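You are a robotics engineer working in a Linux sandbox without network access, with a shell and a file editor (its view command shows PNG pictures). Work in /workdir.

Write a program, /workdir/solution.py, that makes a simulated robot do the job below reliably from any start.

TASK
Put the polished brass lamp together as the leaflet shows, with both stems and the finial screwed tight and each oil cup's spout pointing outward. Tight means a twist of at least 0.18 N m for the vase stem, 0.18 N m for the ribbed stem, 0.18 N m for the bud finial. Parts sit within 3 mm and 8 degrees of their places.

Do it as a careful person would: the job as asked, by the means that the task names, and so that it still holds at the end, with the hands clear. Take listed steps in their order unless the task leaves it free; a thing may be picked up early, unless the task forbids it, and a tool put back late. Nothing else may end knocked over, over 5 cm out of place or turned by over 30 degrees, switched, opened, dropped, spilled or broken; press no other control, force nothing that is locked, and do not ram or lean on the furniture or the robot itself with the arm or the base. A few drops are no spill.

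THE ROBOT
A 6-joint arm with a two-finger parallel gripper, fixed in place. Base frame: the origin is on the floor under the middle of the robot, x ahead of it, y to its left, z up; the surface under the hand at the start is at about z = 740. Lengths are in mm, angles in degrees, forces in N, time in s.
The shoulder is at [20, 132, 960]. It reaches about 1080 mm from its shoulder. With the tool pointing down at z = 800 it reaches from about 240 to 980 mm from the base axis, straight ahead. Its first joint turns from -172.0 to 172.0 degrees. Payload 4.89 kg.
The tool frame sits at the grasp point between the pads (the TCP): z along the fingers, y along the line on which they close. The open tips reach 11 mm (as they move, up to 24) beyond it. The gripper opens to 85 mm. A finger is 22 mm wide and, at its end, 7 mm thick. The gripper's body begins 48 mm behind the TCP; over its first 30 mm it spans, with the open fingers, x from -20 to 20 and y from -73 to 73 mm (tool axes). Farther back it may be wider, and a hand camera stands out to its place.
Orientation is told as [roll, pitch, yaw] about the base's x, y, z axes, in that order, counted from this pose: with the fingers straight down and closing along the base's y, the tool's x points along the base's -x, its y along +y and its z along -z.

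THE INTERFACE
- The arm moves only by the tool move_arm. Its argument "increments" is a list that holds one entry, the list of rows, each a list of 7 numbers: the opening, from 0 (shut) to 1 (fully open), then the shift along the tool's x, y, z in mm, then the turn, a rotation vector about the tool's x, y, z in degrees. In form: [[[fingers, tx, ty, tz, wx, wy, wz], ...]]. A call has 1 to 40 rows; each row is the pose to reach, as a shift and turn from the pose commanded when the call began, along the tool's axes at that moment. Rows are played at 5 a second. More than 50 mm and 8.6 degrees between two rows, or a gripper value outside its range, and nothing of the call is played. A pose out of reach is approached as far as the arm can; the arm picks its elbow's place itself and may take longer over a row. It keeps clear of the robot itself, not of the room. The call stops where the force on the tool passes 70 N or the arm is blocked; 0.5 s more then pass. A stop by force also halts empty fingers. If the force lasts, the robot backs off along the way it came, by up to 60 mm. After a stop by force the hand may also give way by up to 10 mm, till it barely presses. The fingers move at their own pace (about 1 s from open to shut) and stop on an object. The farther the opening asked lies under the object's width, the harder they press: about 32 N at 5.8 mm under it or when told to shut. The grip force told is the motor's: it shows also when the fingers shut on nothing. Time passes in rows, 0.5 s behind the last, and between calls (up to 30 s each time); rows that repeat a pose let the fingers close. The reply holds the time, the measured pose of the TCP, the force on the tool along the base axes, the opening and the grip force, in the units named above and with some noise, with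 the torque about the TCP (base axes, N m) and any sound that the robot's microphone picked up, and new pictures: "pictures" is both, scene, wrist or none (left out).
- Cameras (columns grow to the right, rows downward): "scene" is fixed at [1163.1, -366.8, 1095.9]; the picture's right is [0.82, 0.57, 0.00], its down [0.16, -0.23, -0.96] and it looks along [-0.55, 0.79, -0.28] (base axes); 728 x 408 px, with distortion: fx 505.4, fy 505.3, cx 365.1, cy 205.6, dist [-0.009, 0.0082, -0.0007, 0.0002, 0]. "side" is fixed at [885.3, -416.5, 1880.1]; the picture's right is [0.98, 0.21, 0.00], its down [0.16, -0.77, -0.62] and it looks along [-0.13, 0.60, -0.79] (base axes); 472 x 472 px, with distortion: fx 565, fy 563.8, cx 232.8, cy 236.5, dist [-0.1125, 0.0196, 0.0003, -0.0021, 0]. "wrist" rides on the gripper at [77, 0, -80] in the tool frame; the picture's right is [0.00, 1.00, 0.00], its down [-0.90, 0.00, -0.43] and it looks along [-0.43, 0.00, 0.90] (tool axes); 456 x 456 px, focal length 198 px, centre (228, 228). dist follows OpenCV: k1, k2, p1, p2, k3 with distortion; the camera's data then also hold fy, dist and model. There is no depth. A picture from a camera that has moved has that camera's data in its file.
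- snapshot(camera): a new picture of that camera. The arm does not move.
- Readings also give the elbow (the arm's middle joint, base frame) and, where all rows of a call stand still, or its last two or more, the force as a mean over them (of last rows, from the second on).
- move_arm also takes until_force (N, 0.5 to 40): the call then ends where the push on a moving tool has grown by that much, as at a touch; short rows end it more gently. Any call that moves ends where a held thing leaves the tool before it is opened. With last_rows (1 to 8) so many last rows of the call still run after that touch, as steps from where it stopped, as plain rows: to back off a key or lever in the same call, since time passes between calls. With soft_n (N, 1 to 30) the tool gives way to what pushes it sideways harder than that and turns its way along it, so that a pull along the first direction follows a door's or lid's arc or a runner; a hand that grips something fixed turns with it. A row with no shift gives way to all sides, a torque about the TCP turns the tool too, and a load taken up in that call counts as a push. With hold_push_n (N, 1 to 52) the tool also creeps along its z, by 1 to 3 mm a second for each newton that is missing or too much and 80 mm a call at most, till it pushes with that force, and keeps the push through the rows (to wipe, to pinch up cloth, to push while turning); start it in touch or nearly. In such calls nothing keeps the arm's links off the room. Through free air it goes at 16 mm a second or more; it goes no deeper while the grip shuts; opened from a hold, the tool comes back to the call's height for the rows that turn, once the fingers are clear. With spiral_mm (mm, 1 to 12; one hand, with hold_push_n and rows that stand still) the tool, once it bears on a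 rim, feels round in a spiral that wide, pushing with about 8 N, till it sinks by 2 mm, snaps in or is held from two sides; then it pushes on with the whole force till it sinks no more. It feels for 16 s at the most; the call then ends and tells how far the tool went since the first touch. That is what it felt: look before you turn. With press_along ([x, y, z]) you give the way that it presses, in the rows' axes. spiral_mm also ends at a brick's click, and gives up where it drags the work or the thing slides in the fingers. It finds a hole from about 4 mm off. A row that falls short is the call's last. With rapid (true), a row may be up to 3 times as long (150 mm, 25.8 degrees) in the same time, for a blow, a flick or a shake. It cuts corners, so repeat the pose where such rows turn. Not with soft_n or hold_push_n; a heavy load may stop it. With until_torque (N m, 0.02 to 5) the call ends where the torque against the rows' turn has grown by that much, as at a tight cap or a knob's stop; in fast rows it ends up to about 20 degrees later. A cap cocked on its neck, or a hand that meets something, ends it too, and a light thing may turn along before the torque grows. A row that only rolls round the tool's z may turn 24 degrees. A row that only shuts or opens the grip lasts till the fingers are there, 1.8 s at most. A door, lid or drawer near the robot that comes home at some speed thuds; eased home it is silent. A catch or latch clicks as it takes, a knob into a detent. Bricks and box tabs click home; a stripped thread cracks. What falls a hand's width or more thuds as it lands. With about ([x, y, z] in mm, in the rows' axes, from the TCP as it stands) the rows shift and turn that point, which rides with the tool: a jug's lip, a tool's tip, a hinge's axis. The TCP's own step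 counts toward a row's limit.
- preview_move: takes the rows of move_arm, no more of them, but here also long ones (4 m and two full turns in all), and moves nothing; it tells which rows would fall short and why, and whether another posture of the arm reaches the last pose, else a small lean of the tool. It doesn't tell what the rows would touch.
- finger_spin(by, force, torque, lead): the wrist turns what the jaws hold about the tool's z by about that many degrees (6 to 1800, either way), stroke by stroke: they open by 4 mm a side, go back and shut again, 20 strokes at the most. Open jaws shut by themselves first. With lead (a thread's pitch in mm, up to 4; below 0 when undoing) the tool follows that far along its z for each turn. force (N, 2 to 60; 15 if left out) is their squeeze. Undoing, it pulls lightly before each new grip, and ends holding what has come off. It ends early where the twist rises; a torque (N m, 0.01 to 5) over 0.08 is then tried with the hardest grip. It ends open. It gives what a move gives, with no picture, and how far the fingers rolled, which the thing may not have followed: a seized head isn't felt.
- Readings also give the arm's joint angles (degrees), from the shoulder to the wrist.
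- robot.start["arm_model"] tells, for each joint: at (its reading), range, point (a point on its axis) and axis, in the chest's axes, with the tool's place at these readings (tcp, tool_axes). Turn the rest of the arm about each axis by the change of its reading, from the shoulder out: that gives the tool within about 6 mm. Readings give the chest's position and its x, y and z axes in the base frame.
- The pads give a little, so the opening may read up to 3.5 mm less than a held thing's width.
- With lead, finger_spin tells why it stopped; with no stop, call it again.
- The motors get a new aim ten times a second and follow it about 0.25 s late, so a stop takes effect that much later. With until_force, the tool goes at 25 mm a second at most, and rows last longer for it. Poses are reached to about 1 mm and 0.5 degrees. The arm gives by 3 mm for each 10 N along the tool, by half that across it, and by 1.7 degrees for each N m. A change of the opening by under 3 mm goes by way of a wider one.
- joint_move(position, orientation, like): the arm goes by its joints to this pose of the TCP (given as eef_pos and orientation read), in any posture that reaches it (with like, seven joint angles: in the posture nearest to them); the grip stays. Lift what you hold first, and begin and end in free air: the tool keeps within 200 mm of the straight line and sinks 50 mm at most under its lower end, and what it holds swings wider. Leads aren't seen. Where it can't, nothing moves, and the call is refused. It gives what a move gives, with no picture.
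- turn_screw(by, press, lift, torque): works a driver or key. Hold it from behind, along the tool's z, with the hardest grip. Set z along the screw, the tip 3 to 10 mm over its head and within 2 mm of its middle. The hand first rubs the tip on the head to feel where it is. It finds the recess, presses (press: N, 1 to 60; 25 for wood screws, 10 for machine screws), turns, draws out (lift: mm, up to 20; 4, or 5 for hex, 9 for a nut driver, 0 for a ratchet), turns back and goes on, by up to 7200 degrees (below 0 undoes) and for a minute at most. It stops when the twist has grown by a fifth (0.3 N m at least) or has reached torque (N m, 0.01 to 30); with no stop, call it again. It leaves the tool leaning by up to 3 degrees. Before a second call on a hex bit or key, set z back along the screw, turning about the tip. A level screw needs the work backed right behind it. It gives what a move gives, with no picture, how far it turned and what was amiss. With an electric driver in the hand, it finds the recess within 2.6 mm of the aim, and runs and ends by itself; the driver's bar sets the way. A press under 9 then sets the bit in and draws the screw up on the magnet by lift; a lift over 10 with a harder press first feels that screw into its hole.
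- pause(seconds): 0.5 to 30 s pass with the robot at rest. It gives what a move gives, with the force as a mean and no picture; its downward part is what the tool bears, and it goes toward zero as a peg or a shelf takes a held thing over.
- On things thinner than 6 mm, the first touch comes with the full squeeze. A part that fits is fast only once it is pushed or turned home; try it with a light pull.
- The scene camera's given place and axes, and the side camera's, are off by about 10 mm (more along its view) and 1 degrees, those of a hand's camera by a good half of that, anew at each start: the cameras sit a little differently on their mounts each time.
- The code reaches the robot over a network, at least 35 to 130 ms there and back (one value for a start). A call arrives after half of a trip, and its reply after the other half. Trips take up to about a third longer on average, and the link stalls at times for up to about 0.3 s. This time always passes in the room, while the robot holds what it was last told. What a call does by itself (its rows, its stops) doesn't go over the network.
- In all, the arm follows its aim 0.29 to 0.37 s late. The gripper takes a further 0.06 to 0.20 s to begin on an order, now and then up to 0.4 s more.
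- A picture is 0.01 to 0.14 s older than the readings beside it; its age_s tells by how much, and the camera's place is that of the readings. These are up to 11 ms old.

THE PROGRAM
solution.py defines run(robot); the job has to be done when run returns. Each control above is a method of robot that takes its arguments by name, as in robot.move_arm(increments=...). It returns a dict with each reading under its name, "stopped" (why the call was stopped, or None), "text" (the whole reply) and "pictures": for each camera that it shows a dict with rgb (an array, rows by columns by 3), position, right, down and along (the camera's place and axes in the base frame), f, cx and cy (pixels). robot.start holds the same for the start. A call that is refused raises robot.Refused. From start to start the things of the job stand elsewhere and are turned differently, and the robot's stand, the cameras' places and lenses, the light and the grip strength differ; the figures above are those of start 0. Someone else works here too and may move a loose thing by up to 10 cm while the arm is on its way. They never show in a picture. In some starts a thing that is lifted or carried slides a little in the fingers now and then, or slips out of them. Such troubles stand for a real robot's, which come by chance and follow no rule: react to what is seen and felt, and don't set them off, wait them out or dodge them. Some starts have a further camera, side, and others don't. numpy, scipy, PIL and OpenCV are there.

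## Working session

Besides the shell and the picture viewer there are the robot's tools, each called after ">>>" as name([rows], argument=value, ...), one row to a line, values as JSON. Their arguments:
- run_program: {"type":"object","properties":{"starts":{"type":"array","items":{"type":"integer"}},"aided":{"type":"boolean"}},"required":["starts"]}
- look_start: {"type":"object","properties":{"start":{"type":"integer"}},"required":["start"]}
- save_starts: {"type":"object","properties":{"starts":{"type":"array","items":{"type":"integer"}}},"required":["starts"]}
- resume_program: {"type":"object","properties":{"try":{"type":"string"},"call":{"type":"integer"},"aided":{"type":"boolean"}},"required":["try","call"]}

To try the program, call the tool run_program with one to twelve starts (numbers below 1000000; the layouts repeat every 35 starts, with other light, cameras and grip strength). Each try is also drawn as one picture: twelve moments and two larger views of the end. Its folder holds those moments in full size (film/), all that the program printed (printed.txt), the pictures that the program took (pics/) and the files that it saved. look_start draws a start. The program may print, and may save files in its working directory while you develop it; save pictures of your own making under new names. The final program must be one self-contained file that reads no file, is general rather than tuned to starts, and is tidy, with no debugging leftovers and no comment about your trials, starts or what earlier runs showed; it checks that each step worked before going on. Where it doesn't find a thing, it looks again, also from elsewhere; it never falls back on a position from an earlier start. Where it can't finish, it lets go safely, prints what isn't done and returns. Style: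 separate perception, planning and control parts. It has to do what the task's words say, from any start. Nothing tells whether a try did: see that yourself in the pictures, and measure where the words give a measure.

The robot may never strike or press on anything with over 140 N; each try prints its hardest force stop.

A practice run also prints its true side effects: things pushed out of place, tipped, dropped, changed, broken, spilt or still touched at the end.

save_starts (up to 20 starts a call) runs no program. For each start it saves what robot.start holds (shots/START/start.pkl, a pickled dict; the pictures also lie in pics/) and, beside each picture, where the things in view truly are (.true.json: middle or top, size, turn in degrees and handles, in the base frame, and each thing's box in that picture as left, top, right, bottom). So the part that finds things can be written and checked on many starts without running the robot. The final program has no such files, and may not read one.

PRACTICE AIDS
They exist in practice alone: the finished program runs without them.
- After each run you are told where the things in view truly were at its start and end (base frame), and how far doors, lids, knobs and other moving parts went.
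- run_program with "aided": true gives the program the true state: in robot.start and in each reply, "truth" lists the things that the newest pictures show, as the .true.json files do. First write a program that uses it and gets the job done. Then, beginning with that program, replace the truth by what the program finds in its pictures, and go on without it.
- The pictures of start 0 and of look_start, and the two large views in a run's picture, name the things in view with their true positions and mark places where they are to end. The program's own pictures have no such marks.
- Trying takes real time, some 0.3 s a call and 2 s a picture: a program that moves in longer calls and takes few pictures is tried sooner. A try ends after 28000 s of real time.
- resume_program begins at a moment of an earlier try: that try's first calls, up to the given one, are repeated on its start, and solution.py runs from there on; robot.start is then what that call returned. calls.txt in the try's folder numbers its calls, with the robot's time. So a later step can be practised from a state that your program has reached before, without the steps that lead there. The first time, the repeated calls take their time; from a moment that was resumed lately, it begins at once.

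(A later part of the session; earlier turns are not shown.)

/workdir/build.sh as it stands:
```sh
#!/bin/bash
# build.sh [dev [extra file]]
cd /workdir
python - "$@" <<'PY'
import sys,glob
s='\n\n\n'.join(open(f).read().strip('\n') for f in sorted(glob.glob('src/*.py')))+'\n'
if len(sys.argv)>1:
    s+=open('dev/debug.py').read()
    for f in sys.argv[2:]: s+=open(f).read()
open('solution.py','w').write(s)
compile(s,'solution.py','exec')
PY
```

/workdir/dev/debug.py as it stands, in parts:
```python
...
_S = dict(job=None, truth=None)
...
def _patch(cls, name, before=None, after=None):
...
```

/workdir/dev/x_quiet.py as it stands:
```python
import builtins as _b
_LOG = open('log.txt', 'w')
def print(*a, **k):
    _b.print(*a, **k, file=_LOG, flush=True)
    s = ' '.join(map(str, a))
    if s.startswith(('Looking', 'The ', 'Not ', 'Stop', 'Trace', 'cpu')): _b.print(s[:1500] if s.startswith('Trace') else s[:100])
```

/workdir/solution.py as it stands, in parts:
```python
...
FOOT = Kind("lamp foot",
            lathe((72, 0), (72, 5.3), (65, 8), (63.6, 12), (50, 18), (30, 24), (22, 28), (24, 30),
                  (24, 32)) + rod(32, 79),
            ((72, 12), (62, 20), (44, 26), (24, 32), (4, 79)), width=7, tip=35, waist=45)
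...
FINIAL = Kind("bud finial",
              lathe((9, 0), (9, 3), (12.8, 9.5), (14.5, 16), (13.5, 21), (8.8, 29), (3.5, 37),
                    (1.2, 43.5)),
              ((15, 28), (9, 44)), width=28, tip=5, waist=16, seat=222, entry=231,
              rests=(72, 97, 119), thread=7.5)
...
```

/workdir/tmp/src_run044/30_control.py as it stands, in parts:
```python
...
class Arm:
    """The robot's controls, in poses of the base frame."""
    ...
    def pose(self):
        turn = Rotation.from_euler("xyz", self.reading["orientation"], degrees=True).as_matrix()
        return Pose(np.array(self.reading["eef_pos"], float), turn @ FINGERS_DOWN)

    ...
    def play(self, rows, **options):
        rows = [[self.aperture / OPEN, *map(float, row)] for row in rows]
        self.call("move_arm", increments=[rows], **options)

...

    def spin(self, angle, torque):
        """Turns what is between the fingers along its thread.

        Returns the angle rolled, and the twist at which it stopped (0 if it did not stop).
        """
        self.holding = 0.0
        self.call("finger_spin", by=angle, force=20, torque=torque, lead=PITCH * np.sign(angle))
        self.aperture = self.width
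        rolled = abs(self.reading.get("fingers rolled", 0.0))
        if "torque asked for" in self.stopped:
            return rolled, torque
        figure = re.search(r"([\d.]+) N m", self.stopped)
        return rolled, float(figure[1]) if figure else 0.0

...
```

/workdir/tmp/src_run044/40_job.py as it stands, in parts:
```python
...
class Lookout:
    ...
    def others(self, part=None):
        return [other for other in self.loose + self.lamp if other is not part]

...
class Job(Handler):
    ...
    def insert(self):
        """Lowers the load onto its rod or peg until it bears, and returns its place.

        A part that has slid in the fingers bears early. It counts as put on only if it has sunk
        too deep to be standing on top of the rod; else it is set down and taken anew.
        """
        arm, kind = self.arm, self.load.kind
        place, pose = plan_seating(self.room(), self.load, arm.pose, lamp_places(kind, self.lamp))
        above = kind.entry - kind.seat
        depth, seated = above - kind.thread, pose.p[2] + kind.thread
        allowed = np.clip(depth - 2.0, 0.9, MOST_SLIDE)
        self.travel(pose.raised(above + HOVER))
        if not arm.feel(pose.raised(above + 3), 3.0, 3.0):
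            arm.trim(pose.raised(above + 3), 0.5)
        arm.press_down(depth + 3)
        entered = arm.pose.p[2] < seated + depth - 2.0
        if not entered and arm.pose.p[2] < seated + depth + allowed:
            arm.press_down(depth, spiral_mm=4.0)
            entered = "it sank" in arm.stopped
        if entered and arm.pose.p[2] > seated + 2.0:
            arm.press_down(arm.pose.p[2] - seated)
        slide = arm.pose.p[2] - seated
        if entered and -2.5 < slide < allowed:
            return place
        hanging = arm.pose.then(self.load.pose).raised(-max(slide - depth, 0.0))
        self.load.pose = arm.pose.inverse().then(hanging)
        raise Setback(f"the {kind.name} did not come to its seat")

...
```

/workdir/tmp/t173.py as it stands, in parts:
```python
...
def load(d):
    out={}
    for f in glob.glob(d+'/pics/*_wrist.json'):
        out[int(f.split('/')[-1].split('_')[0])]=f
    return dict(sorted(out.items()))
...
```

```bash
cd /workdir && cp tmp/solution_044.py solution.py && for s in 237 208 226; do echo "== $s"; grep "TT" runs/048_start$s/log.txt; done; grep -n "finger_spin" runs/048_start237/log.txt | tail -14 | cut -c1-330
```

```text
== 237
TT start over 0 rib-vase 0 vase-foot 0 foot -0 bowl-ring -0 z 997.4 F 21.0
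TT turned 2110.0 over -66 rib-vase 0 vase-foot 0 foot -0 bowl-ring -0 z 991.2 F 0.0
TT slow 0.1 stop True T -0.13 roll 78 over 6 rib-vase 0 vase-foot 0 foot -0 bowl-ring -0 z 991.2 F 20.1
TT slow 0.18 stop True T -0.06 roll 11 over 11 rib-vase 0 vase-foot 0 foot -0 bowl-ring -0 z 991.0 F 20.9
TT slow 0.26 stop True T -0.03 roll 18 over 17 rib-vase 1 vase-foot 0 foot -0 bowl-ring -0 z 991.1 F 20.6
TT run_down 0.23 over 28 rib-vase 2 vase-foot 0 foot 1 bowl-ring -2 z 990.2 F 0.1
TT extra 0.0 over 29 rib-vase 2 vase-foot 0 foot 1 bowl-ring -2 z 989.5 F 0.0
TT extra 0.23 over 29 rib-vase 2 vase-foot 1 foot 1 bowl-ring -2 z 991.0 F 0.0
TT extra 0.0 over 29 rib-vase 3 vase-foot 1 foot 1 bowl-ring -3 z 991.3 F 0.1
TT extra 0.31 over 31 rib-vase 3 vase-foot 1 foot 1 bowl-ring -2 z 989.7 F 0.1
TT extra 0.0 over 31 rib-vase 3 vase-foot 2 foot 1 bowl-ring -3 z 991.4 F 0.0
TT extra 0.0 over 32 rib-vase 3 vase-foot 2 foot 1 bowl-ring -4 z 990.6 F 0.1
TT extra 0.0 over 32 rib-vase 4 vase-foot 2 foot 1 bowl-ring -4 z 991.1 F 0.0
TT extra 0.0 over 33 rib-vase 4 vase-foot 2 foot 1 bowl-ring -4 z 990.2 F 0.0
== 208
TT start over 0 rib-vase 0 vase-foot 0 foot -0 bowl-ring -0 z 998.6 F 27.5
TT turned 2110.0 over -43 rib-vase 0 vase-foot 0 foot -0 bowl-ring 1 z 991.7 F 0.0
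TT slow 0.1 stop True T -0.07 roll 41 over -2 rib-vase 0 vase-foot 0 foot -0 bowl-ring 1 z 991.6 F 27.7
TT slow 0.18 stop True T -0.1 roll 11 over 8 rib-vase 0 vase-foot 0 foot -0 bowl-ring -0 z 991.6 F 28.1
TT slow 0.26 stop True T -0.12 roll 7 over 15 rib-vase 0 vase-foot 0 foot -0 bowl-ring -0 z 991.6 F 27.9
TT run_down 0.43 over 35 rib-vase 5 vase-foot 3 foot -0 bowl-ring -4 z 990.1 F 0.1
TT extra 0.0 over 36 rib-vase 6 vase-foot 3 foot -0 bowl-ring -5 z 990.3 F 0.0
TT extra 0.0 over 37 rib-vase 6 vase-foot 3 foot 1 bowl-ring -5 z 991.3 F 0.1
TT extra 0.0 over 37 rib-vase 7 vase-foot 3 foot 1 bowl-ring -6 z 990.7 F 0.1
TT extra 0.0 over 38 rib-vase 8 vase-foot 3 foot 1 bowl-ring -6 z 990.5 F 0.1
TT extra 0.41 over 39 rib-vase 8 vase-foot 4 foot 1 bowl-ring -7 z 991.2 F 0.0
TT extra 0.0 over 40 rib-vase 9 vase-foot 4 foot 1 bowl-ring -8 z 990.0 F 0.1
TT extra 0.44 over 40 rib-vase 9 vase-foot 5 foot 1 bowl-ring -7 z 991.2 F 0.0
TT extra 0.0 over 41 rib-vase 9 vase-foot 5 foot 1 bowl-ring -8 z 990.8 F 0.0
== 226
TT start over 0 rib-vase 0 vase-foot 0 foot -0 bowl-ring -0 z 998.3 F 36.5
TT turned 2110.0 over -53 rib-vase 0 vase-foot 0 foot -0 bowl-ring -0 z 992.8 F 0.1
TT slow 0.1 stop True T -0.1 roll 52 over -1 rib-vase 0 vase-foot 0 foot -0 bowl-ring -0 z 992.4 F 36.7
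TT slow 0.18 stop True T -0.17 roll 11 over 9 rib-vase 0 vase-foot 0 foot -0 bowl-ring -0 z 991.8 F 36.6
TT slow 0.26 stop True T -0.09 roll 19 over 17 rib-vase 0 vase-foot 0 foot -0 bowl-ring -0 z 991.6 F 37.4
TT run_down 0.5 over 30 rib-vase 1 vase-foot 0 foot -0 bowl-ring -1 z 991.6 F 0.1
110:      [1380.0] finger_spin [603.6, 499.2, 989.4] w 42.3 F [-0.4, 0.1, -0.1] fingers rolled: 900.0 | strokes: 6
111:      [1405.7] finger_spin [603.7, 499.6, 991.2] w 43.1 F [-0.4, -0.2, -0.2] fingers rolled: 160.0 | strokes: 3
119:      [1530.7] finger_spin [605.6, 499.5, 988.3] w 42.7 F [0.8, 0.4, -0.4] fingers rolled: 832.0 | strokes: 9
120:      [1560.2] finger_spin [604.5, 499.7, 990.2] w 43.3 F [-0.3, -0.4, -0.6] fingers rolled: 126.0 | strokes: 4 | stopped: it turns too hard, or the strokes slip, at about 0.23 N m
122:      [1582.4] finger_spin [603.8, 499.4, 989.5] w 43.3 F [-0.8, 1.2, 0.3] fingers rolled: 300.0 | strokes: 3
124:      [1620.8] finger_spin [604.3, 499.5, 988.0] w 44.1 F [-0.1, 0.1, 0.4] fingers rolled: 205.0 | strokes: 4 | stopped: it turns too hard, or the strokes slip, at about 0.23 N m
126:      [1644.1] finger_spin [603.9, 499.6, 989.4] w 43.2 F [-1.0, 0.4, -0.5] fingers rolled: 300.0 | strokes: 3
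128:      [1684.1] finger_spin [603.0, 499.2, 989.7] w 44.5 F [0.1, -0.2, -0.3] fingers rolled: 207.0 | strokes: 4 | stopped: it turns too hard, or the strokes slip, at about 0.31 N m
130:      [1716.4] finger_spin [603.7, 499.2, 987.7] w 43.8 F [-0.4, -0.3, -0.9] fingers rolled: 300.0 | strokes: 5
132:      [1747.8] finger_spin [604.5, 499.7, 990.6] w 43.4 F [-0.1, 0.9, -0.3] fingers rolled: 300.0 | strokes: 3
134:      [1779.5] finger_spin [603.9, 499.4, 989.0] w 42.0 F [0.0, -0.2, 1.1] fingers rolled: 300.0 | strokes: 3
136:      [1802.2] finger_spin [603.9, 499.7, 990.2] w 44.5 F [0.4, 0.1, 0.7] fingers rolled: 300.0 | strokes: 3
138:      [1837.8] finger_spin [603.8, 499.4, 989.5] w 44.3 F [0.6, 0.2, -0.3] fingers rolled: 190.0 | strokes: 4 | stopped: it turns too hard, or the strokes slip, at about 0.27 N m
139:      [1856.7] finger_spin [604.2, 499.7, 988.8] w 43.3 F [-0.3, -0.1, 0.3] fingers rolled: 200.0 | strokes: 3
```

```bash
cd /workdir && python - <<'PY'
import re
p='src/30_control.py'; s=open(p).read()
old='''    def spin(self, angle, torque):'''
new='''    def is_held_back(self):
        """Tries with a light pull whether the thing in the fingers is fast."""
        self.play([[0, 0, -pull, 0, 0, 0] for pull in (2, 4, 6, 7, 7, 7)])
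        fast = self.reading["contact_force"][2] < -7.0
        if fast:
            self.play([[0, 0, 5, 0, 0, 0]] * 3)
        return fast

    def spin(self, angle, torque):'''
assert s.count(old)==1; open(p,'w').write(s.replace(old,new))
p='src/40_job.py'; s=open(p).read()
old='''        A part that has slid in the fingers bears early. It counts as put on only if it has sunk
        too deep to be standing on top of the rod; else it is set down and taken anew.
'''
new='''        A part that has slid in the fingers bears early. It counts as put on only if it has sunk
        too deep to be standing on top of the rod, or if its thread has caught; else it is set
        down and taken anew.
'''
assert s.count(old)==1; s=s.replace(old,new)
old='''        if entered and -2.5 < slide < allowed:
            return place
'''
new='''        if (entered and -2.5 < slide < allowed) or (kind.thread and arm.is_held_back()):
            return place
'''
assert s.count(old)==1; s=s.replace(old,new)
open(p,'w').write(s)
PY
cat > dev/x_caught.py <<'EOF'

def _true(name):
    t = [t for t in _S['truth'] or [] if t['name'] == name]
    return t and (t[0]['centre'], t[0]['tilt'])
_ac = _after_call
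def _after_call(r, arm, control, **k):
    _ac(r, arm, control, **k)
    rd = arm.reading
    if _S.get('in'):
        who = [f.name for f in _tb.extract_stack() if f.name in ('insert', 'withdraw', 'set_down', 'grip', 'feel', 'press_down', 'trim', 'recover', 'is_held_back', 'spin')]
        print(f"   IN [{rd['t']}] {'/'.join(who)} {rd['eef_pos']} F {rd['contact_force']} w {rd['width']} fin {_true('bud finial')} foot {_true('lamp foot')} {(rd['stopped'] or '')[:60]}")
_patch(Job, 'survey', before=lambda job: _S.update({'in': False}))
_patch(Job, 'tighten', after=lambda r, job, p: _S.update({'in': False}))
def _layout(job):
    if 'mode' in _S: return
    foot = next(p for p in job.others() if p.kind is FOOT).pose.p[:2]
    modes = {(589, 593): ('old', 4), (524, 574): ('old', 15), (594, 587): ('new', 4), (752, 535): ('new', 15), (719, 538): ('new', 40), (605, 500): ('new', 0)}
    _S['mode'] = modes[min(modes, key=lambda k: np.linalg.norm(foot - k))]
    print('Looking TEST mode', _S['mode'])
_patch(Job, 'survey', after=lambda r, job: _layout(job))
_held_back = Arm.is_held_back
def _guard(arm):
    if _S['mode'][0] == 'old': return False
    r = _held_back(arm); print('Looking TEST held back', r); return r
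Arm.is_held_back = _guard
def _hook(job):
    kind = job.load.kind; how, angle = _S['mode']
    if not kind.thread or _S.get(kind.name) or (how == 'old' and kind is not FINIAL): return True
    _S[kind.name] = True; _S['in'] = True
    print('Looking TEST', kind.name)
    if angle:
        n = int(angle / 4) + 1
        job.arm.play([[0, 0, 0, 0, 0, angle * k / n] for k in [*range(1, n + 1), n, n]], hold_push_n=6.0)
    return False
EOF
./build.sh dev dev/x_quiet.py dev/x_caught.py && sed -i 's/if (entered and -2.5 < slide < allowed) or/if (entered and -2.5 < slide < allowed and _hook(self)) or/' solution.py && grep -n "_hook(self)" solution.py && cp solution.py tmp/probe_caught.py
```

```text
1857:        if (entered and -2.5 < slide < allowed and _hook(self)) or (kind.thread and arm.is_held_back()):
```

>>> run_program(starts=[231,226,208,212,215,237], aided=true)

```text
start 231: the program ran to its end; ended at 1434 s after 481 calls; force stops 2, the hardest at 105 N; side effects: none; picture: runs/049_start231/film.png
truly, at the start (base frame, mm): lamp foot middle [589.0, 593.0, 779.0], turned 129.0 degrees; drip plate middle [192.0, 523.0, 751.0], turned -45.0 degrees; large bead middle [200.0, 721.0, 747.0], turned 92.0 degrees; five-armed ring middle [444.0, 751.0, 751.0], turned -53.0 degrees; oil cup middle [786.0, 394.0, 754.0], turned 156.0 degrees; oil cup middle [481.0, 485.0, 754.0], turned -22.0 degrees; oil cup middle [653.0, 452.0, 754.0], turned -139.0 degrees; oil cup middle [379.0, 496.0, 754.0], turned 36.0 degrees; oil cup middle [508.0, 373.0, 754.0], turned 43.0 degrees; lipped bowl middle [727.0, 272.0, 752.0], turned -166.0 degrees; small bead middle [894.0, 211.0, 746.0], turned 29.0 degrees; vase stem middle [367.0, 888.0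, 781.0], turned 10.0 degrees; ribbed stem middle [274.0, 836.0, 785.0], turned -102.0 degrees; bud finial middle [679.0, 128.0, 761.0], turned -29.0 degrees
truly, at the end (base frame, mm): lamp foot middle [585.0, 526.0, 779.0], turned 111.0 degrees; drip plate middle [585.0, 526.0, 783.0], turned -86.0 degrees; large bead middle [586.0, 526.0, 801.0], turned 44.0 degrees; five-armed ring middle [579.0, 524.0, 870.0], turned -68.0 degrees; oil cup middle [622.0, 586.0, 879.0], turned 147.0 degrees; oil cup middle [590.0, 456.0, 879.0], turned 6.0 degrees; oil cup middle [520.0, 498.0, 879.0], turned -66.0 degrees; oil cup middle [654.0, 510.0, 879.0], turned 76.0 degrees; oil cup middle [539.0, 579.0, 879.0], turned -140.0 degrees; lipped bowl middle [586.0, 526.0, 938.0], turned -114.0 degrees; small bead middle [585.0, 525.0, 956.0], turned 119.0 degrees; vase stem middle [585.0, 526.0, 850.0], turned -55.0 degrees; ribbed stem middle [585.0, 526.0, 926.0], turned -177.0 degrees; bud finial middle [585.0, 526.0, 983.0], turned 108.0 degrees
Looking TEST mode ('old', 4)
The vase stem is screwed down to 0.50 N m.
The ribbed stem is screwed down to 0.50 N m.
Looking TEST bud finial
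Looking again: the bud finial did not come to its seat
Looking again: stopped in row 11: the force on the tool passed its limit at 76 N (the readings are f
Looking again: the part has slipped in the fingers, or out of them
The bud finial is screwed down to 0.50 N m.
The lamp is together.
cpu 87 sim 1433.7 setbacks 0

start 226: the program ran to its end; ended at 1205 s after 379 calls; force stops 1, the hardest at 70 N; side effects: none; picture: runs/049_start226/film.png
truly, at the start (base frame, mm): lamp foot middle [524.0, 574.0, 779.0], turned 2.0 degrees; drip plate middle [246.0, 551.0, 751.0], turned 151.0 degrees; large bead middle [75.0, 670.0, 747.0], turned 8.0 degrees; five-armed ring middle [361.0, 771.0, 751.0], turned 47.0 degrees; oil cup middle [466.0, 280.0, 754.0], turned 173.0 degrees; oil cup middle [574.0, 365.0, 754.0], turned 173.0 degrees; oil cup middle [595.0, 258.0, 754.0], turned 105.0 degrees; oil cup middle [470.0, 168.0, 754.0], turned 62.0 degrees; oil cup middle [747.0, 449.0, 754.0], turned -177.0 degrees; lipped bowl middle [361.0, 429.0, 752.0], turned 93.0 degrees; small bead middle [727.0, 240.0, 746.0], turned 104.0 degrees; vase stem middle [90.0, 757.0, 781.0], turned 37.0 degrees; ribbed stem middle [273.0, 865.0, 785.0], turned 154.0 degrees; bud finial middle [879.0, 255.0, 761.0], turned 34.0 degrees
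truly, at the end (base frame, mm): lamp foot middle [526.0, 567.0, 779.0], turned 2.0 degrees; drip plate middle [527.0, 567.0, 783.0], turned 132.0 degrees; large bead middle [527.0, 567.0, 801.0], turned -31.0 degrees; five-armed ring middle [528.0, 562.0, 870.0], turned 23.0 degrees; oil cup middle [472.0, 522.0, 879.0], turned -49.0 degrees; oil cup middle [542.0, 636.0, 879.0], turned 165.0 degrees; oil cup middle [552.0, 502.0, 879.0], turned 22.0 degrees; oil cup middle [596.0, 573.0, 879.0], turned 96.0 degrees; oil cup middle [466.0, 604.0, 879.0], turned -122.0 degrees; lipped bowl middle [525.0, 567.0, 938.0], turned 98.0 degrees; small bead middle [525.0, 567.0, 956.0], turned 104.0 degrees; vase stem middle [526.0, 567.0, 850.0], turned -26.0 degrees; ribbed stem middle [526.0, 567.0, 926.0], turned 100.0 degrees; bud finial middle [526.0, 567.0, 983.0], turned 30.0 degrees
Looking TEST mode ('old', 15)
The vase stem is screwed down to 0.50 N m.
The ribbed stem is screwed down to 0.50 N m.
Looking TEST bud finial
Looking again: the bud finial did not come to its seat
Looking again: stopped in row 3: the force on the tool passed its limit at 70 N (the readings are fr
Looking again: the part has slipped in the fingers, or out of them
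The bud finial is screwed down to 0.50 N m.
The lamp is together.
cpu 69 sim 1205.1 setbacks 0

start 208: the program ran to its end; ended at 1261 s after 420 calls; force stops 0; side effects: none; picture: runs/049_start208/film.png
truly, at the start (base frame, mm): lamp foot middle [594.0, 587.0, 779.0], turned -25.0 degrees; drip plate middle [259.0, 356.0, 751.0], turned 55.0 degrees; large bead middle [155.0, 611.0, 747.0], turned -130.0 degrees; five-armed ring middle [418.0, 762.0, 751.0], turned 125.0 degrees; oil cup middle [805.0, 258.0, 754.0], turned 21.0 degrees; oil cup middle [480.0, 496.0, 754.0], turned 121.0 degrees; oil cup middle [623.0, 188.0, 754.0], turned 148.0 degrees; oil cup middle [745.0, 137.0, 754.0], turned -34.0 degrees; oil cup middle [527.0, 398.0, 754.0], turned 135.0 degrees; lipped bowl middle [720.0, 464.0, 752.0], turned 12.0 degrees; small bead middle [909.0, 424.0, 746.0], turned -162.0 degrees; vase stem middle [251.0, 683.0, 781.0], turned 165.0 degrees; ribbed stem middle [267.0, 781.0, 785.0], turned -66.0 degrees; bud finial middle [732.0, 335.0, 761.0], turned 140.0 degrees
truly, at the end (base frame, mm): lamp foot middle [594.0, 587.0, 779.0], turned -25.0 degrees; drip plate middle [594.0, 587.0, 783.0], turned 55.0 degrees; large bead middle [594.0, 587.0, 801.0], turned -160.0 degrees; five-armed ring middle [601.0, 588.0, 870.0], turned 92.0 degrees; oil cup middle [665.0, 590.0, 879.0], turned 92.0 degrees; oil cup middle [539.0, 544.0, 879.0], turned -52.0 degrees; oil cup middle [615.0, 655.0, 879.0], turned 164.0 degrees; oil cup middle [618.0, 521.0, 879.0], turned 20.0 degrees; oil cup middle [536.0, 627.0, 879.0], turned -124.0 degrees; lipped bowl middle [593.0, 587.0, 938.0], turned 23.0 degrees; small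 bead middle [594.0, 586.0, 956.0], turned -140.0 degrees; vase stem middle [594.0, 587.0, 850.0], turned 112.0 degrees; ribbed stem middle [594.0, 587.0, 926.0], turned -117.0 degrees; bud finial middle [594.0, 587.0, 983.0], turned 115.0 degrees
Looking TEST mode ('new', 4)
Looking TEST vase stem
Looking TEST held back True
The vase stem is screwed down to 0.50 N m.
Looking TEST ribbed stem
Looking TEST held back True
The ribbed stem is screwed down to 0.50 N m.
Looking TEST bud finial
Looking TEST held back False
Looking again: the bud finial did not come to its seat
The bud finial is screwed down to 0.45 N m.
The lamp is together.
cpu 71 sim 1260.6 setbacks 0

start 212: the program ran to its end; ended at 1260 s after 406 calls; force stops 0; side effects: none; picture: runs/049_start212/film.png
truly, at the start (base frame, mm): lamp foot middle [752.0, 535.0, 779.0], turned -107.0 degrees; drip plate middle [425.0, 460.0, 751.0], turned 95.0 degrees; large bead middle [319.0, 709.0, 747.0], turned -94.0 degrees; five-armed ring middle [549.0, 629.0, 751.0], turned 46.0 degrees; oil cup middle [886.0, 210.0, 754.0], turned -100.0 degrees; oil cup middle [1014.0, 276.0, 754.0], turned 160.0 degrees; oil cup middle [791.0, 257.0, 754.0], turned -91.0 degrees; oil cup middle [663.0, 338.0, 754.0], turned 13.0 degrees; oil cup middle [967.0, 351.0, 754.0], turned 66.0 degrees; lipped bowl middle [844.0, 391.0, 752.0], turned -54.0 degrees; small bead middle [676.0, 419.0, 746.0], turned -136.0 degrees; vase stem middle [534.0, 803.0, 781.0], turned 148.0 degrees; ribbed stem middle [412.0, 829.0, 785.0], turned -7.0 degrees; bud finial middle [776.0, 115.0, 761.0], turned -168.0 degrees
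truly, at the end (base frame, mm): lamp foot middle [720.0, 509.0, 779.0], turned -106.0 degrees; drip plate middle [720.0, 509.0, 783.0], turned 84.0 degrees; large bead middle [721.0, 509.0, 801.0], turned -124.0 degrees; five-armed ring middle [721.0, 503.0, 870.0], turned 8.0 degrees; oil cup middle [671.0, 560.0, 879.0], turned -136.0 degrees; oil cup middle [754.0, 572.0, 879.0], turned 152.0 degrees; oil cup middle [658.0, 478.0, 879.0], turned -63.0 degrees; oil cup middle [731.0, 440.0, 879.0], turned 7.0 degrees; oil cup middle [789.0, 497.0, 879.0], turned 80.0 degrees; lipped bowl middle [719.0, 509.0, 938.0], turned -60.0 degrees; small bead middle [719.0, 509.0, 956.0], turned -134.0 degrees; vase stem middle [720.0, 509.0, 850.0], turned 98.0 degrees; ribbed stem middle [720.0, 509.0, 926.0], turned -68.0 degrees; bud finial middle [720.0, 509.0, 983.0], turned -169.0 degrees
Looking TEST mode ('new', 15)
Looking TEST vase stem
Looking TEST held back True
The vase stem is screwed down to 0.50 N m.
Looking TEST ribbed stem
Looking TEST held back True
The ribbed stem is screwed down to 0.50 N m.
Looking TEST bud finial
Looking TEST held back True
The bud finial is screwed down to 0.50 N m.
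The lamp is together.
cpu 70 sim 1260.3 setbacks 0

start 215: the program ran to its end; ended at 1470 s after 518 calls; force stops 0; side effects: none; picture: runs/049_start215/film.png
truly, at the start (base frame, mm): lamp foot middle [719.0, 538.0, 779.0], turned -38.0 degrees; drip plate middle [294.0, 473.0, 751.0], turned -28.0 degrees; large bead middle [313.0, 776.0, 747.0], turned 55.0 degrees; five-armed ring middle [476.0, 633.0, 751.0], turned 141.0 degrees; oil cup middle [974.0, 375.0, 754.0], turned -72.0 degrees; oil cup middle [483.0, 432.0, 754.0], turned -170.0 degrees; oil cup middle [669.0, 262.0, 754.0], turned 111.0 degrees; oil cup middle [567.0, 502.0, 754.0], turned -94.0 degrees; oil cup middle [628.0, 396.0, 754.0], turned -153.0 degrees; lipped bowl middle [808.0, 388.0, 752.0], turned -118.0 degrees; small bead middle [699.0, 108.0, 746.0], turned 27.0 degrees; vase stem middle [544.0, 920.0, 781.0], turned -89.0 degrees; ribbed stem middle [436.0, 768.0, 785.0], turned 39.0 degrees; bud finial middle [735.0, 184.0, 761.0], turned 15.0 degrees
truly, at the end (base frame, mm): lamp foot middle [704.0, 527.0, 779.0], turned -39.0 degrees; drip plate middle [704.0, 528.0, 783.0], turned -44.0 degrees; large bead middle [704.0, 527.0, 801.0], turned 24.0 degrees; five-armed ring middle [707.0, 534.0, 870.0], turned 156.0 degrees; oil cup middle [643.0, 493.0, 879.0], turned -59.0 degrees; oil cup middle [733.0, 593.0, 879.0], turned 155.0 degrees; oil cup middle [775.0, 521.0, 879.0], turned 82.0 degrees; oil cup middle [653.0, 576.0, 879.0], turned -131.0 degrees; oil cup middle [719.0, 460.0, 879.0], turned 13.0 degrees; lipped bowl middle [704.0, 528.0, 938.0], turned -129.0 degrees; small bead middle [704.0, 528.0, 956.0], turned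 58.0 degrees; vase stem middle [704.0, 527.0, 850.0], turned -116.0 degrees; ribbed stem middle [704.0, 527.0, 926.0], turned -6.0 degrees; bud finial middle [704.0, 527.0, 983.0], turned 17.0 degrees
Looking TEST mode ('new', 40)
Looking again: the part has slipped in the fingers, or out of them
Looking TEST vase stem
Looking TEST held back True
The vase stem is screwed down to 0.50 N m.
Looking TEST ribbed stem
Looking TEST held back True
The ribbed stem is screwed down to 0.50 N m.
Looking again: the part has slipped in the fingers, or out of them
Looking TEST bud finial
Looking TEST held back True
The bud finial is screwed down to 0.45 N m.
The lamp is together.
cpu 80 sim 1469.8 setbacks 0

start 237: the program ran to its end; ended at 1938 s after 632 calls; force stops 0; side effects: none; picture: runs/049_start237/film.png
truly, at the start (base frame, mm): lamp foot middle [605.0, 500.0, 779.0], turned 43.0 degrees; drip plate middle [331.0, 454.0, 751.0], turned 132.0 degrees; large bead middle [229.0, 838.0, 747.0], turned 127.0 degrees; five-armed ring middle [490.0, 680.0, 751.0], turned 82.0 degrees; oil cup middle [681.0, 403.0, 754.0], turned -40.0 degrees; oil cup middle [470.0, 275.0, 754.0], turned 49.0 degrees; oil cup middle [847.0, 183.0, 754.0], turned -30.0 degrees; oil cup middle [470.0, 397.0, 754.0], turned -86.0 degrees; oil cup middle [602.0, 171.0, 754.0], turned -171.0 degrees; lipped bowl middle [807.0, 372.0, 752.0], turned -92.0 degrees; small bead middle [932.0, 156.0, 746.0], turned -125.0 degrees; vase stem middle [428.0, 889.0, 781.0], turned 91.0 degrees; ribbed stem middle [694.0, 637.0, 785.0], turned 94.0 degrees; bud finial middle [888.0, 452.0, 761.0], turned -140.0 degrees
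truly, at the end (base frame, mm): lamp foot middle [603.0, 498.0, 779.0], turned 39.0 degrees; drip plate middle [604.0, 498.0, 783.0], turned 118.0 degrees; large bead middle [604.0, 498.0, 801.0], turned 83.0 degrees; five-armed ring middle [610.0, 497.0, 870.0], turned 81.0 degrees; oil cup middle [541.0, 466.0, 879.0], turned -63.0 degrees; oil cup middle [636.0, 561.0, 879.0], turned 154.0 degrees; oil cup middle [615.0, 429.0, 879.0], turned 8.0 degrees; oil cup middle [555.0, 548.0, 879.0], turned -135.0 degrees; oil cup middle [674.0, 487.0, 879.0], turned 85.0 degrees; lipped bowl middle [603.0, 499.0, 938.0], turned -60.0 degrees; small bead middle [603.0, 498.0, 956.0], turned -96.0 degrees; vase stem middle [603.0, 498.0, 850.0], turned 75.0 degrees; ribbed stem middle [603.0, 498.0, 926.0], turned 59.0 degrees; bud finial middle [603.0, 498.0, 983.0], turned -166.0 degrees
Looking TEST mode ('new', 0)
Looking TEST vase stem
Looking TEST held back False
Looking again: the vase stem did not come to its seat
The vase stem is screwed down to 0.50 N m.
Looking again: the part has slipped in the fingers, or out of them
Looking again: stopped in row 3: the held thing left the tool; the commanded pose is now the measure
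Looking TEST ribbed stem
Looking TEST held back False
Looking again: the ribbed stem did not come to its seat
The ribbed stem is screwed down to 0.39 N m.
Looking again: the part has slipped in the fingers, or out of them
Looking TEST bud finial
Looking TEST held back False
Looking again: the bud finial did not come to its seat
The bud finial is screwed down to 0.30 N m.
The lamp is together.
cpu 89 sim 1938.0 setbacks 0
```

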